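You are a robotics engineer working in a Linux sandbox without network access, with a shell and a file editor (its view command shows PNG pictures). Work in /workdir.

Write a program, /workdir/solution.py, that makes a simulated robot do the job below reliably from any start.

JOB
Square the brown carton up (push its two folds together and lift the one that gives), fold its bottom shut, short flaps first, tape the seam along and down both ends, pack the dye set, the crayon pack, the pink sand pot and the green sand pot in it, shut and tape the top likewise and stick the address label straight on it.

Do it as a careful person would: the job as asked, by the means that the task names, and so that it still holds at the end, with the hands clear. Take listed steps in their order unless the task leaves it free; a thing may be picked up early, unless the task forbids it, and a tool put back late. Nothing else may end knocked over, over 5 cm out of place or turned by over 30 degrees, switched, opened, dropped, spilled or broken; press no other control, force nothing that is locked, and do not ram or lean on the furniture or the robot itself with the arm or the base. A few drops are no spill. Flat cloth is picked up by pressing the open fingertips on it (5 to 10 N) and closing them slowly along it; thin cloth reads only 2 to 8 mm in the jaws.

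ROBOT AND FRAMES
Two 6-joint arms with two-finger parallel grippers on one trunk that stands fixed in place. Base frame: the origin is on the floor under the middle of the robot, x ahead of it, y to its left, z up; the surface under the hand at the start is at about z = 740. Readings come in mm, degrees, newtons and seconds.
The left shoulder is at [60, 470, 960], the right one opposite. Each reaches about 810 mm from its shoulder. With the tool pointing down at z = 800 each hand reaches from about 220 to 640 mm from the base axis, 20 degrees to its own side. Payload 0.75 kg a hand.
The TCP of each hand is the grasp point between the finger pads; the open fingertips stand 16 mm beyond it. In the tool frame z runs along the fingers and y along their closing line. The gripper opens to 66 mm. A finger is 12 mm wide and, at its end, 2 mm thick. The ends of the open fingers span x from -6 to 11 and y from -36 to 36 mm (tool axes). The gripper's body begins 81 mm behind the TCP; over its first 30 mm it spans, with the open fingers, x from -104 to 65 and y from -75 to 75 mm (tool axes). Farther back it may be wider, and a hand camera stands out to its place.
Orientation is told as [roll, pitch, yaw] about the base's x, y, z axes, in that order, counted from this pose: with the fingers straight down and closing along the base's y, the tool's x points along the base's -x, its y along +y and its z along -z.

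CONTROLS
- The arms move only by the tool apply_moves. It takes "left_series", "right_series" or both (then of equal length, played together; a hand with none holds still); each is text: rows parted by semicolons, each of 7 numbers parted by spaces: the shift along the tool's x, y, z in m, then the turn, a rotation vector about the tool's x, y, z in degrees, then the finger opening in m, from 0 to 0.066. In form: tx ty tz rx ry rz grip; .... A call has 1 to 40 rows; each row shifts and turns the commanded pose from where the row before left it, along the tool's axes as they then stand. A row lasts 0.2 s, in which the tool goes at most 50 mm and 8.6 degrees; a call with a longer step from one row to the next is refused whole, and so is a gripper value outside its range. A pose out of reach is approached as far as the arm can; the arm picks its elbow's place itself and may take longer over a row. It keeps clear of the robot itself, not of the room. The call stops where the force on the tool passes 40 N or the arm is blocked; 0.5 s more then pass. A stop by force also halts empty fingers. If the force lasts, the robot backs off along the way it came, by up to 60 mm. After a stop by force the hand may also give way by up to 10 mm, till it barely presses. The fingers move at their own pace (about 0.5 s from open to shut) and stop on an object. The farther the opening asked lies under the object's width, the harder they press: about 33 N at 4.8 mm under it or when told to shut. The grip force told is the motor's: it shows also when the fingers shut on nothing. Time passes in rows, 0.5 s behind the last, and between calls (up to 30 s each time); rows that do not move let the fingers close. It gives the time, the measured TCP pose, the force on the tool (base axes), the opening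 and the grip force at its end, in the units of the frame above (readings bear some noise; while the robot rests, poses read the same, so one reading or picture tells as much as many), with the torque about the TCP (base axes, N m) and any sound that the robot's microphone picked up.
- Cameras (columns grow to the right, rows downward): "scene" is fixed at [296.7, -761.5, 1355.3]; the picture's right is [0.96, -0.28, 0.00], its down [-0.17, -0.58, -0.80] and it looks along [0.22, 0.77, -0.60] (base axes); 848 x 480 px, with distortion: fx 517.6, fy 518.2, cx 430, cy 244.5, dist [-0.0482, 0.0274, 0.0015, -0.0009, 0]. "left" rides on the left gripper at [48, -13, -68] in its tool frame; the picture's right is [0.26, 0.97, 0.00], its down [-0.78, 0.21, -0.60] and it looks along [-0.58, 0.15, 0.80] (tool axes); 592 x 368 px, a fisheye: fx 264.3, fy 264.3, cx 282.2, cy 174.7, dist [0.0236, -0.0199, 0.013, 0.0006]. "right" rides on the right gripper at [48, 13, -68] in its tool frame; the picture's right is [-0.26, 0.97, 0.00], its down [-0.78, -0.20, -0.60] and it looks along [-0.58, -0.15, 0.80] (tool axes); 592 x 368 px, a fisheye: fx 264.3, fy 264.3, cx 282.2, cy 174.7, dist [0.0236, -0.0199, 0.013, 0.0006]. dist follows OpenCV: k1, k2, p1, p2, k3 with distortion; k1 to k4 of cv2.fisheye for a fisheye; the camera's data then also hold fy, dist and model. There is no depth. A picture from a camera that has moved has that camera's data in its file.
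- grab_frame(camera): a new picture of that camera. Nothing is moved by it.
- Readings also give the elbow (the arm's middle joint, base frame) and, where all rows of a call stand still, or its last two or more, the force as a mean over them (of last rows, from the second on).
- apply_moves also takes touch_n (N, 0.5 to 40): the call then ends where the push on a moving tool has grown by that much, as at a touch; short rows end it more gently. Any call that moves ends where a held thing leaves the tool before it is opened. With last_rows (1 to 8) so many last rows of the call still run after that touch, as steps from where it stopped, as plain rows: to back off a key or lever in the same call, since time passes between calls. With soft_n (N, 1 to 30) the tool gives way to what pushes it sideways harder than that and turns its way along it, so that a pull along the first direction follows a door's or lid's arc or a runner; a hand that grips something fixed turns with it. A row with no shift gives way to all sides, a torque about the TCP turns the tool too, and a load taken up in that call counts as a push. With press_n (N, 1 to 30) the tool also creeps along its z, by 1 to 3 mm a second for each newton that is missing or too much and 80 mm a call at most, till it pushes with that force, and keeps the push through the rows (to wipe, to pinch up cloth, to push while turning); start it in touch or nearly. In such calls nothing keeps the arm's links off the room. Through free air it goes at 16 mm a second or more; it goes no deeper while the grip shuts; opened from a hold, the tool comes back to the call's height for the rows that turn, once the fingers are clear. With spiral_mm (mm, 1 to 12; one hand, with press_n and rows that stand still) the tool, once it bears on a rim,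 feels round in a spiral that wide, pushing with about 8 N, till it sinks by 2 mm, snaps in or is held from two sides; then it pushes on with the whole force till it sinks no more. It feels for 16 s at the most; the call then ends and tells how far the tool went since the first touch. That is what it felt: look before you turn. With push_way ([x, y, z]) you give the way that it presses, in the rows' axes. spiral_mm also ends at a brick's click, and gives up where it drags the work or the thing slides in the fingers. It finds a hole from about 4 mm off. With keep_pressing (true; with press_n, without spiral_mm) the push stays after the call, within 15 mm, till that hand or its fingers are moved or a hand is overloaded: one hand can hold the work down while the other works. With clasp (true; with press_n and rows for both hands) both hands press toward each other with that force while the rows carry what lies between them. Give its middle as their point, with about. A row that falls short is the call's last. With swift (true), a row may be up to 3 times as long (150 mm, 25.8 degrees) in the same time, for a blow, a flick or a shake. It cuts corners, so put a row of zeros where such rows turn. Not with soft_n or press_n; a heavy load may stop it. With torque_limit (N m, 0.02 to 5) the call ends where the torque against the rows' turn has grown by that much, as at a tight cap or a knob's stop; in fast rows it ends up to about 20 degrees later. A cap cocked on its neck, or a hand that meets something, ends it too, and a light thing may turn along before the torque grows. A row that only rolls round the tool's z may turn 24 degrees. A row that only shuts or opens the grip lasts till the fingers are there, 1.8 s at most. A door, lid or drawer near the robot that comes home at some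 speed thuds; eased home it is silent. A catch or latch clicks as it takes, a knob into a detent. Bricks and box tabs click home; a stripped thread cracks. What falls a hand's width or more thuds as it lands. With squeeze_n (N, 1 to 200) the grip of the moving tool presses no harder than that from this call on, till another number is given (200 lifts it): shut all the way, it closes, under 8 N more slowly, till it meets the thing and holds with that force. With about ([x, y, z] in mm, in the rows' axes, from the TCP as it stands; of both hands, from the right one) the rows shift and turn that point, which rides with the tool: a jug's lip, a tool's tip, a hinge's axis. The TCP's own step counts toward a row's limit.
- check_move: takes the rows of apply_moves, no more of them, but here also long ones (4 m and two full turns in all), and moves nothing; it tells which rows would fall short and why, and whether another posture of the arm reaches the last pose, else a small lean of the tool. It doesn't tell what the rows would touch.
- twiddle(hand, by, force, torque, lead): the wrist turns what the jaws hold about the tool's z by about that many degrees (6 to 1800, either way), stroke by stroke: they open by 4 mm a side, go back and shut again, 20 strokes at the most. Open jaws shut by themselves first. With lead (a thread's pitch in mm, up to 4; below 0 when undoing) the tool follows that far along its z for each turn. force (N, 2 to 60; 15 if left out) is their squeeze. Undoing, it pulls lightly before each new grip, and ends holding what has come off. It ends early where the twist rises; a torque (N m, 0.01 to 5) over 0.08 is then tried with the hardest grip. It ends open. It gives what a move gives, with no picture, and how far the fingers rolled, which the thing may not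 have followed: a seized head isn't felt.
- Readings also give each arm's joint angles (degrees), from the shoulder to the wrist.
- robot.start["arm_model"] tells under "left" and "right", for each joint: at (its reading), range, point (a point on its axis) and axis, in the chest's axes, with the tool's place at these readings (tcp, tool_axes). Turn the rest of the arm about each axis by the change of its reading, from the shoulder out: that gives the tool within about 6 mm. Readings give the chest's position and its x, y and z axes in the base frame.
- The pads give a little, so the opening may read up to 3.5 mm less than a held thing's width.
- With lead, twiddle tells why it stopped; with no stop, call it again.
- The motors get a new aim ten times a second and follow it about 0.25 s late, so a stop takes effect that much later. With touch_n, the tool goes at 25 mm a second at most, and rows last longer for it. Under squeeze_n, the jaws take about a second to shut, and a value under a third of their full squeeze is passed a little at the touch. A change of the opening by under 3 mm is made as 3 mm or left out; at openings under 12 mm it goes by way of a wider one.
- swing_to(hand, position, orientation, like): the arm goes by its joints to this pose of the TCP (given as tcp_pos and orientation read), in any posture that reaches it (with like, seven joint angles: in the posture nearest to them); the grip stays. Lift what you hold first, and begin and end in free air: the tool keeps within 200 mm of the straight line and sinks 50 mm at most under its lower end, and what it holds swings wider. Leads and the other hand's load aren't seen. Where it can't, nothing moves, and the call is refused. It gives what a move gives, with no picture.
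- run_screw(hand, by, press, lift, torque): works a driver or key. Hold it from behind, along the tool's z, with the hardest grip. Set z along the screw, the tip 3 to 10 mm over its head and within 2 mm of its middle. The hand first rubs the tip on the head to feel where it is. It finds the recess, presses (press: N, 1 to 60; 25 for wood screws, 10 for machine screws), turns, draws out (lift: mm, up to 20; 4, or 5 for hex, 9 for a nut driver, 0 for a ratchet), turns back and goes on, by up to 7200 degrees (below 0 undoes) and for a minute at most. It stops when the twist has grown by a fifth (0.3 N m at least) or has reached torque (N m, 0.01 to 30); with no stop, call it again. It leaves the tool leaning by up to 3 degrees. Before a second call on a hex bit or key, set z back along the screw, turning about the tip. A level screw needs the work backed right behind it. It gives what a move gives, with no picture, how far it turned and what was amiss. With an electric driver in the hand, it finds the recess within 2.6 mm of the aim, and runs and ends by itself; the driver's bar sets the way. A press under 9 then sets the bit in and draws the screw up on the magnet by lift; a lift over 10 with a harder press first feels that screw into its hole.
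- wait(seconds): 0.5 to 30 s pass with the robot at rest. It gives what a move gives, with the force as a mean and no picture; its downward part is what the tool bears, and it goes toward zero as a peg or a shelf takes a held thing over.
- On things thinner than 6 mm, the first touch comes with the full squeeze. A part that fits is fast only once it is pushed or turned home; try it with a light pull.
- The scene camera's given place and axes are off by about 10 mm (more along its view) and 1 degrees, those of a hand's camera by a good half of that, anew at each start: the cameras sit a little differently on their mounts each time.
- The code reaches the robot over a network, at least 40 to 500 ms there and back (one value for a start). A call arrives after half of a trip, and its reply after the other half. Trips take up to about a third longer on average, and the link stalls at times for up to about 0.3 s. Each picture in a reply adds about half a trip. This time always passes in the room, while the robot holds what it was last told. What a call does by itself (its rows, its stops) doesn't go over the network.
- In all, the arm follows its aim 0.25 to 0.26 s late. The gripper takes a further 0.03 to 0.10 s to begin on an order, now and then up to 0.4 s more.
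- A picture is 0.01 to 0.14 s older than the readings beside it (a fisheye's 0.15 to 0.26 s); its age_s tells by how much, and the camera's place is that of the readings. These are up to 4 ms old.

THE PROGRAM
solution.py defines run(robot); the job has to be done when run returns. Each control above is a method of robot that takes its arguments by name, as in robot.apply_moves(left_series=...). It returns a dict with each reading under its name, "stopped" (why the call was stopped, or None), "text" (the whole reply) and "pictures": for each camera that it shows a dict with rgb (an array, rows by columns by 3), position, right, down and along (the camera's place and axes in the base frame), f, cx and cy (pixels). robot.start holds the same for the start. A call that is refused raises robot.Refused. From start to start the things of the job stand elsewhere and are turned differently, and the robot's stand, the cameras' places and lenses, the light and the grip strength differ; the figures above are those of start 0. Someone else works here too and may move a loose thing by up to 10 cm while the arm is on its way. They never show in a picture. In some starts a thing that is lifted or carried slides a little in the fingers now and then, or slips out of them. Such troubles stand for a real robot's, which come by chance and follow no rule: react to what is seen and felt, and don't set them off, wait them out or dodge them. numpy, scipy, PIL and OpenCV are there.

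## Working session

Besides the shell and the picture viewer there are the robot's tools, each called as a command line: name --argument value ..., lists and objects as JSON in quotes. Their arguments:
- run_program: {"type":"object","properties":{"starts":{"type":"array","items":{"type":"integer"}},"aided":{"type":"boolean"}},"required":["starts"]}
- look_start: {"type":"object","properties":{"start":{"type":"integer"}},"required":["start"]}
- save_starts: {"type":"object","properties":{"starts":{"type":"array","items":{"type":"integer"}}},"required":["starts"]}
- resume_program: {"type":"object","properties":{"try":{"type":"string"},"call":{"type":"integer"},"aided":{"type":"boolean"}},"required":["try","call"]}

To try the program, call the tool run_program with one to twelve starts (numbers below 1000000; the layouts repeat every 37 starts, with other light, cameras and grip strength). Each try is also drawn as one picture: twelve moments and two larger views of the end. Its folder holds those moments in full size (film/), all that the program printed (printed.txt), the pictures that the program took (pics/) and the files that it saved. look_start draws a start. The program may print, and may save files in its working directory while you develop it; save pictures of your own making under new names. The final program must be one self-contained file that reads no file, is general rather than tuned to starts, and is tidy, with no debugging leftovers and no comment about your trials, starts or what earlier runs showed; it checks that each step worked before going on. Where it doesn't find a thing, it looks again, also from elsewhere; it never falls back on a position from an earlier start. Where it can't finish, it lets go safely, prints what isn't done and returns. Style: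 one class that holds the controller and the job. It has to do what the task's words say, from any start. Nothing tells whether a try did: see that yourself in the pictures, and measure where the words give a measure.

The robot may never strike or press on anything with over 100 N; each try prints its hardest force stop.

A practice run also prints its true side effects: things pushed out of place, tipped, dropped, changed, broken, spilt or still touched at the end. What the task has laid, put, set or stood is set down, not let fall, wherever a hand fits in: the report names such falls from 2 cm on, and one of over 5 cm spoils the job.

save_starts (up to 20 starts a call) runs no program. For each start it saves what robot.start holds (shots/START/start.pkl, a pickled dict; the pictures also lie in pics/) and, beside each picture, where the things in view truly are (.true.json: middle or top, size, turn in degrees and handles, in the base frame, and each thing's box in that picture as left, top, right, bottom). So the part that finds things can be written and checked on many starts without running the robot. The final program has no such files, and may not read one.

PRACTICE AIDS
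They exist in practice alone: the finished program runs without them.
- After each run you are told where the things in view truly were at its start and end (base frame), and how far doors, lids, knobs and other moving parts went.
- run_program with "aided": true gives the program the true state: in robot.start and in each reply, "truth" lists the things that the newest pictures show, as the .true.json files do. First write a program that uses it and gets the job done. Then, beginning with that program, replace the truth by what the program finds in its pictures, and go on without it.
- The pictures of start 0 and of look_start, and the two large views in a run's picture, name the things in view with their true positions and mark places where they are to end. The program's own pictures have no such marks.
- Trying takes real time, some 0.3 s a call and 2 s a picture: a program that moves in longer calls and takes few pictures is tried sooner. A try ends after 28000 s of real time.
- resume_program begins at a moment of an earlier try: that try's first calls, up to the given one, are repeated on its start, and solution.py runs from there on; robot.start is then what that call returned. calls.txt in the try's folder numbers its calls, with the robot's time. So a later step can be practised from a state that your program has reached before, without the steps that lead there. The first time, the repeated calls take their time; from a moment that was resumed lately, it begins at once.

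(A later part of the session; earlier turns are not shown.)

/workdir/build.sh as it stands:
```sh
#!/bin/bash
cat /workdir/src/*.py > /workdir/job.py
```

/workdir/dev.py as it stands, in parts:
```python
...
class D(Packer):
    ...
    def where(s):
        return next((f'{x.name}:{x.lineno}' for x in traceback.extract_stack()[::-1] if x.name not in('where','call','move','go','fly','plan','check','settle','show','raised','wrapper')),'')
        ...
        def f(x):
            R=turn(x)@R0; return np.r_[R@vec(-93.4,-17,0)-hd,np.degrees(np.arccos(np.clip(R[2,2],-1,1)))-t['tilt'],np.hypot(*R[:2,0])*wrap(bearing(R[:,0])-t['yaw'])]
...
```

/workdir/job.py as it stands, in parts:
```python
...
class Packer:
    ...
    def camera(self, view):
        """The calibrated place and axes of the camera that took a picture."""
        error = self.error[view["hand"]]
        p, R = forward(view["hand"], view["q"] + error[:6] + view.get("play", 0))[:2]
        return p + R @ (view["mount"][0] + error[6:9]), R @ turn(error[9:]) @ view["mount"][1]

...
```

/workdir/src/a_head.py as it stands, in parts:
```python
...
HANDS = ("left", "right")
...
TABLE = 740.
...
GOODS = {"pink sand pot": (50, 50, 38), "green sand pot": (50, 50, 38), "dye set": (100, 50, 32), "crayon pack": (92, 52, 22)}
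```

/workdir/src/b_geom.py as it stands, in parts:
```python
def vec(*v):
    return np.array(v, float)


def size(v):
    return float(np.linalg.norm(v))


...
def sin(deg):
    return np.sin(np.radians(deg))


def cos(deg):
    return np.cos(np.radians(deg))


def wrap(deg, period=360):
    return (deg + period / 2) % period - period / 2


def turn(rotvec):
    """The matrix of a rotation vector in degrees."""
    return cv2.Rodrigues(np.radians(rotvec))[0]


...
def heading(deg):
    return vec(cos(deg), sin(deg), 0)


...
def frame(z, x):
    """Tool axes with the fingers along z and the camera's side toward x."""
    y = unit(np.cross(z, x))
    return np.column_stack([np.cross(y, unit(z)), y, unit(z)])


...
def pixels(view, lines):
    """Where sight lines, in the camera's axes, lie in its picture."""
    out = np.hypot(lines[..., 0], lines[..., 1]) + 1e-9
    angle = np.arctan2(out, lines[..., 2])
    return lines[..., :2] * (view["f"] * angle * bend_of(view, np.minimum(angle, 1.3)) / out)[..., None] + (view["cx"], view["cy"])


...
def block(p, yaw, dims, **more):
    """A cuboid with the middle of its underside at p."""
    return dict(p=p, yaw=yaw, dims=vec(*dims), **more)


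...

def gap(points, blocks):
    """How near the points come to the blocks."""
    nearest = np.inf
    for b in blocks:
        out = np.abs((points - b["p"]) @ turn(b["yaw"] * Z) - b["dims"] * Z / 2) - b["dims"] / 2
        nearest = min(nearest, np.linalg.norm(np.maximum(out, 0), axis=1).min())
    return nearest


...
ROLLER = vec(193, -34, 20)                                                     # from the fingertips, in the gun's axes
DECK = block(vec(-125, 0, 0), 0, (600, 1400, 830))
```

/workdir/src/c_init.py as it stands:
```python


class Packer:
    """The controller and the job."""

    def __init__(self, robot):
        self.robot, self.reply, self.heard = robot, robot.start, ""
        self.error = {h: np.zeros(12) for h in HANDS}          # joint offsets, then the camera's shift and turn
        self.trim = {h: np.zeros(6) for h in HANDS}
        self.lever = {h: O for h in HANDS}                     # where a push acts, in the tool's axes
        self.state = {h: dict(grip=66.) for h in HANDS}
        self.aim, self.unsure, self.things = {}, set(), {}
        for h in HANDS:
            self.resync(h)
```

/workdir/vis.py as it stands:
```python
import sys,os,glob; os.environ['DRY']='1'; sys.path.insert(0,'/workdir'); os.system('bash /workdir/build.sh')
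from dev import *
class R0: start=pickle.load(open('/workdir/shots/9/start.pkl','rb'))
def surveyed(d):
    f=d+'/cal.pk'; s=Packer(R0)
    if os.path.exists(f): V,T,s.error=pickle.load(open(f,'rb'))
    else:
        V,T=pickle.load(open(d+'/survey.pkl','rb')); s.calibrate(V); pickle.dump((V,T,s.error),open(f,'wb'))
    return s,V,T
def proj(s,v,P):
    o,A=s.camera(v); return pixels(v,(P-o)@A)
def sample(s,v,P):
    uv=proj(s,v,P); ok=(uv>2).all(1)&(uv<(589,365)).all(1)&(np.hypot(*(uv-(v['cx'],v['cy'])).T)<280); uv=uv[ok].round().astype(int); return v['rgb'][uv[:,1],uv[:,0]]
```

```bash
cd /workdir; cat > src/f_find.py <<'E'

    # ------------------------------------------------------------------ finding things

    def balance(self, views):
        """Takes the table's grey as the measure of each camera's colours."""
        for hand in HANDS:
            seen = np.vstack([self.sample(v, v["rgb"], floor_grid(TABLE)[30:75, 40:220]).reshape(-1, 3) for v in views if v["hand"] == hand])
            top = seen.max(1)
            self.grey[hand] = np.median(seen[(top > .6 * np.percentile(top, 75)) & (np.ptp(seen, axis=1) < .22 * top)], axis=0)

    def sample(self, view, image, points):
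        origin, axes = self.camera(view)
        return cv2.remap(image, np.float32(pixels(view, (points - origin) @ axes)), None, cv2.INTER_LINEAR)

    def evidence(self, view, colour):
        """A picture of 1 where it shows the colour, of -1 where it shows another, and of 0 where it tells nothing."""
        rgb = cv2.GaussianBlur(np.float32(view["rgb"] / self.grey[view["hand"]]), (3, 3), .7)
        hue, strength, light = cv2.split(cv2.cvtColor(rgb, cv2.COLOR_RGB2HSV))

        def shows(name):
            return np.any([((hue - h0) % 360 <= h1 - h0) & (s0 <= strength) & (strength <= s1) & (v0 <= light) & (light <= v1)
                           for h0, h1, s0, s1, v0, v1 in COLOURS[name]], axis=0)

        own = cv2.morphologyEx(np.uint8(shows(colour)), cv2.MORPH_CLOSE, np.ones((3, 3)))
        return np.float32(np.where(own, 1, np.where(shows("dark") | shows("white"), 0, -1)))

    def plan_view(self, views, colour, height):
        """What the pictures tell of a colour at each place over the table."""
        layers = np.array([self.sample(v, self.evidence(v, colour), floor_grid(height)) for v in views])
        return layers.sum(0) / (abs(layers).sum(0) + .5)

    def fit(self, views, colour, shape, guess, steps):
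        """Varies the numbers of a shape, a list of convex parts, till its outline covers the colour best in all pictures.

        Gives the numbers and the share, from -1 to 1, by which the pictures agree inside that outline.
        """
        points, sights = np.vstack(shape(*guess)), []
        middle, radius = (points.min(0) + points.max(0)) / 2, size(np.ptp(points, axis=0)) / 2 + 30
        for view in views:
            origin, axes = self.camera(view)
            axes, half = frame(middle - origin, axes[:, 0]), np.tan(np.arcsin(min(radius / size(middle - origin), .88)))
            lines = np.stack(np.broadcast_arrays(*np.meshgrid(*[np.linspace(-half, half, 201)] * 2), 1), -1)
            sights.append((origin, axes, half, self.sample(view, self.evidence(view, colour), origin + lines @ axes.T)))

        def covered(numbers):
            parts, inside = shape(*numbers), []
            for origin, axes, half, seen in sights:
                mask = np.zeros((201, 201), np.uint8)
                for part in parts:
                    P = (part - origin) @ axes
                    cv2.fillConvexPoly(mask, cv2.convexHull(np.int32(1600 * (P[:, :2] / np.maximum(P[:, 2:], 5) / half + 1))), 1, shift=4)
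                inside.append(seen[mask > 0])
            return np.concatenate(inside)

        best, score = vec(*guess), covered(guess).sum()
        moves = np.diag(steps)[np.nonzero(steps)]
        for scale in (4, 2, 1, .5, .25):
            for _ in range(12):
                before = score
                for move in np.vstack([moves, -moves]) * scale:
                    tried = covered(best + move).sum()
                    if tried > score:
                        best, score = best + move, tried
                if score == before:
                    break
        inside = covered(best)
        return best, score / (abs(inside).sum() + .1 * len(inside) / len(views) + 1)

    def locate(self, views, name):
        """Searches the whole table for a thing. Gives it as a block, or None."""
        colour, height, parts = LOOKS[name]

        def shape(x, y, yaw):
            return [vec(x, y, TABLE) + part @ turn(yaw * Z).T for part in parts]

        seen, tries = self.plan_view(views, colour, TABLE + height), []
        for yaw in range(0, 360, 10):
            mask = np.zeros((101, 101), np.float32)
            for part in shape(0, 0, yaw):
                cv2.fillConvexPoly(mask, cv2.convexHull(np.int32(part[:, 1::-1] / CELL + 50.5)), 1)
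            match = cv2.filter2D(seen, -1, 1.7 * mask - .7 * cv2.dilate(mask, np.ones((7, 7))), borderType=cv2.BORDER_CONSTANT)
            tries.append((match.max(), *floor_grid(0).reshape(-1, 3)[match.argmax(), :2], yaw))
        (x, y, yaw), share = self.fit(views, colour, shape, max(tries)[1:], (2, 2, 0 if "pot" in name else 2))
        return block(vec(x, y, TABLE), wrap(yaw), SIZES[name], share=share) if share > .45 else None

    def table_edges(self, views):
        """The x of the table's front edge and the y of its left edge."""
        seen, grid = self.plan_view(views, "grey", TABLE), floor_grid(TABLE)
        front = np.cumsum(np.percentile(seen[:, 100:210], 70, axis=1)[:60]).argmin()
        left = 200 + np.cumsum(np.percentile(seen[front + 4:front + 50], 70, axis=0)[200:]).argmax()
        return grid[front, left, :2]
E
python3 - <<'E'
s=open('/workdir/src/b_geom.py').read()
s=s.replace('''def gap(points''','''def box(u0, u1, v0, v1, w0, w1):
    return vec(*[(u, v, w) for u in (u0, u1) for v in (v0, v1) for w in (w0, w1)])


def drum(u, v, radius, w0, w1):
    return vec(*[(u + radius * cos(t), v + radius * sin(t), w) for t in range(0, 360, 20) for w in (w0, w1)])


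def floor_grid(height):
    return np.stack(np.broadcast_arrays(np.arange(150, 800, CELL)[:, None], np.arange(-800, 620, CELL), height), -1)


def gap(points''')
s=s.replace('''DECK = block''','''LOOKS = {                                                                      # colour, its height, and convex parts that show it
    "pink sand pot": ("pink", 36, [drum(0, 0, 24, 0, 38)]),
    "green sand pot": ("green", 36, [drum(0, 0, 24, 0, 38)]),
    "dye set": ("purple", 30, [box(-50, 50, -25, 25, 0, 32)]),
    "crayon pack": ("orange", 20, [box(-46, 46, -26, 26, 0, 22)]),
    "flat carton": ("brown", 10, [box(-187, 187, -122, 122, 2, 10)]),
    "tape gun": ("red or orange", 48, [drum(30, 7.5, 55, 5, 53), box(-153, -33, -27.5, -6.5, 12, 46)]),
    "label": ("white", 75, [box(-38, 38, -57, 57, 75, 75)])}
DECK = block''')
open('/workdir/src/b_geom.py','w').write(s)
s=open('/workdir/src/a_head.py').read()
s=s.rstrip()+'''
SIZES = {**GOODS, "flat carton": (374, 244, 13), "tape gun": (307, 125, 58), "label": (76, 114, 75)}
CELL = 5                                                   # of the grid on which things are searched for
COLOURS = {                                                # ranges of hue, saturation and brightness, the table's being 1
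    "pink": [(-42, -12, .18, 1, .55, 9)], "green": [(105, 140, .2, 1, .4, 9)], "purple": [(245, 290, .16, 1, .3, 9)],
    "orange": [(13, 28.5, .25, 1, .6, 9), (13, 35, .56, 1, 1.25, 9)], "brown": [(24, 44, .28, .85, .3, 1.45)],
    "red or orange": [(-8, 14, .3, 1, .35, 9), (0, 35, .53, 1, .3, 9)],
    "white": [(0, 360, 0, .14, 1.28, 9)], "grey": [(0, 360, 0, .055, .72, 1.22)], "dark": [(0, 360, 0, 1, 0, .5)]}
'''
open('/workdir/src/a_head.py','w').write(s)
s=open('/workdir/src/c_init.py').read()
s=s.replace("self.aim, self.unsure, self.things = {}, set(), {}","self.aim, self.unsure, self.things, self.grey = {}, set(), {}, {}")
open('/workdir/src/c_init.py','w').write(s)
E
cat > t.py <<'E'
from vis import *
from multiprocessing import Pool
def one(d):
    s,V,T=surveyed(d); s.balance(V); o=d[-7:]; t0=time.process_time()
    for n in LOOKS:
        b=s.locate(V,n)
        if b is None: o+=f' {n} NONE'; continue
        k={'flat carton':'brown carton','tape gun':'red tape gun','label':'address label'}.get(n,n)
        t=min([T['sand pot 0'],T['sand pot 1']],key=lambda t:size(t['centre']-b['p'])) if 'pot' in n else T[k]
        e=b['p']-t['centre']-(75*heading(t['yaw']) if 'carton' in n else 0); e=e@turn(t['yaw']*Z) if n in('flat carton','tape gun','label') else e
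        o+=' %s %.0f,%.0f,%.0f(%.1f)'%(n[:2],*e[:2],0 if 'pot' in n else wrap(b['yaw']-t['yaw'],360 if 'gun' in n else 180),b['share'])
    e=s.table_edges(V); im=np.uint8(s.plan_view(V,'grey',TABLE)*120+128); im=cv2.cvtColor(im,cv2.COLOR_GRAY2BGR); im[int((e[0]-150)/5)]=im[:,int((e[1]+800)/5)]=(0,0,255)
    return o+f' {e} {time.process_time()-t0:.0f}s',im[::-1,::-1]
R=Pool(4).map(one,[f'runs/077_start{i}' for i in range(12)])
for o,im in R: print(o)
cv2.imwrite('v/a.png',np.vstack([np.hstack([r[1] for r in R[k:k+4]]) for k in (0,4,8)]))
E
nproc; python3 t.py
```

```text
2
_start0 pi -4,4,0(0.6) green sand pot NONE dy -2,4,0(0.8) cr -3,6,0(0.9) fl -0,0,2(0.9) ta 12,-3,0(0.8) la -6,-3,0(0.7) [275. 450.] 4s
_start1 pi -3,6,0(0.5) green sand pot NONE dy -5,4,0(0.8) cr -1,4,0(0.8) fl -4,2,2(0.9) ta 19,11,0(0.7) la -7,-4,1(0.6) [230. 445.] 4s
_start2 pi 3,-3,0(0.6) gr 1,-3,0(0.5) dy 2,-3,1(0.6) cr 3,-4,0(0.8) fl 10,2,0(0.9) ta 5,-2,-2(0.7) la 5,4,0(0.6) [230. 395.] 4s
_start3 pi 0,0,0(0.6) green sand pot NONE dy -2,-1,-1(0.8) cr 0,-2,1(0.8) fl 7,-2,0(0.9) ta 5,-1,-0(0.8) la 3,1,1(0.6) [225. 350.] 4s
_start4 pi -8,4,0(0.5) gr -8,3,0(0.5) dy -8,4,0(0.8) cr -6,2,1(0.7) fl -3,2,0(0.9) ta 3,2,0(0.7) la -4,-7,0(0.6) [220. 400.] 5s
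_start5 pi -1,-0,0(0.7) gr 0,-0,0(0.5) dy -2,-2,-1(0.8) cr 0,-0,0(0.7) fl 8,-3,0(0.9) ta 1,-5,-0(0.8) la 2,2,-0(0.7) [275. 495.] 5s
_start6 pi -2,2,0(0.6) green sand pot NONE dy -2,4,0(0.8) cr -0,2,1(0.9) fl 1,4,1(0.9) ta 13,2,-0(0.7) la -5,-2,0(0.6) [275. 450.] 5s
_start7 pi -1,-2,0(0.6) green sand pot NONE dy 0,-3,0(0.8) cr -1,-4,-1(0.8) fl -0,-6,-1(0.9) ta -1,-6,-1(0.7) la 6,-2,-1(0.7) [225. 540.] 5s
_start8 pi 6,-2,0(0.7) gr 6,-3,0(0.5) dy 5,-2,0(0.9) cr 6,-4,-0(0.9) fl 6,3,0(0.9) ta 9,-6,0(0.7) la 4,7,-0(0.7) [230. 445.] 4s
_start9 pi 8,-0,0(0.6) green sand pot NONE dy 7,0,0(0.8) cr 8,-2,-0(0.8) fl 4,5,0(0.9) ta 9,-1,-0(0.7) la 1,8,0(0.7) [235. 495.] 5s
start10 pi -4,0,0(0.6) gr -4,0,0(0.5) dy -4,1,-0(0.8) cr -2,1,0(0.8) fl 3,-7,0(0.9) ta 0,2,0(0.7) la -1,-4,0(0.7) [175. 400.] 5s
start11 pi 6,0,0(0.6) gr 6,0,0(0.5) dy 6,0,0(0.8) cr 6,-0,-0(0.8) fl 2,4,0(0.9) ta 10,0,0(0.8) la 1,5,0(0.6) [190. 395.] 4s
```

View /workdir/v/a.png

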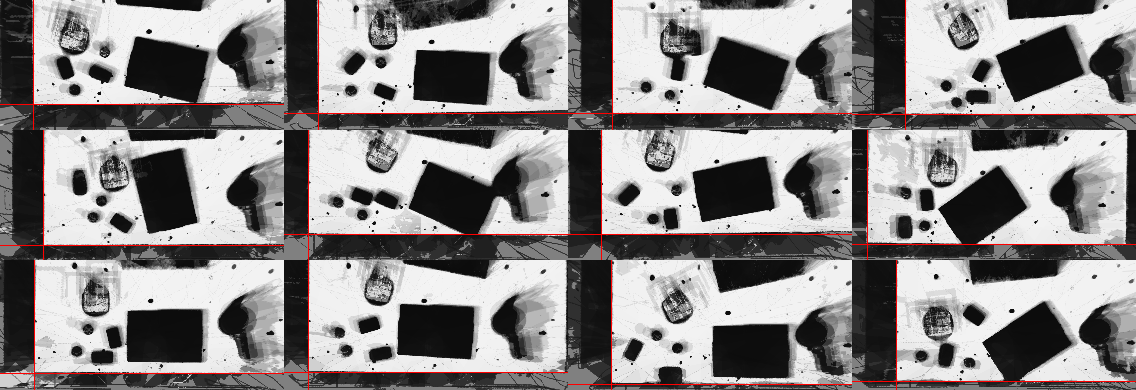

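```bash
cd /workdir; ls; wc -l src/*.py; cat build.sh
```

```text
__pycache__
build.sh
cal
crop.py
ctl.py
dev.py
dry.py
gun1.py
job.py
last.sh
lay.py
lg
lib.py
mont.py
ortho.py
ov.py
pics
runs
shots
solution.py
src
st
start0
steps.py
t.py
v
vis.py
   34 src/a_head.py
  174 src/b_geom.py
   14 src/c_init.py
  217 src/d_arm.py
   83 src/e_sight.py
   91 src/f_find.py
  148 src/g_carton.py
  123 src/h_tape.py
   65 src/i_pack.py
    4 src/j_job.py
  953 total
#!/bin/bash
cat /workdir/src/*.py > /workdir/job.py
```

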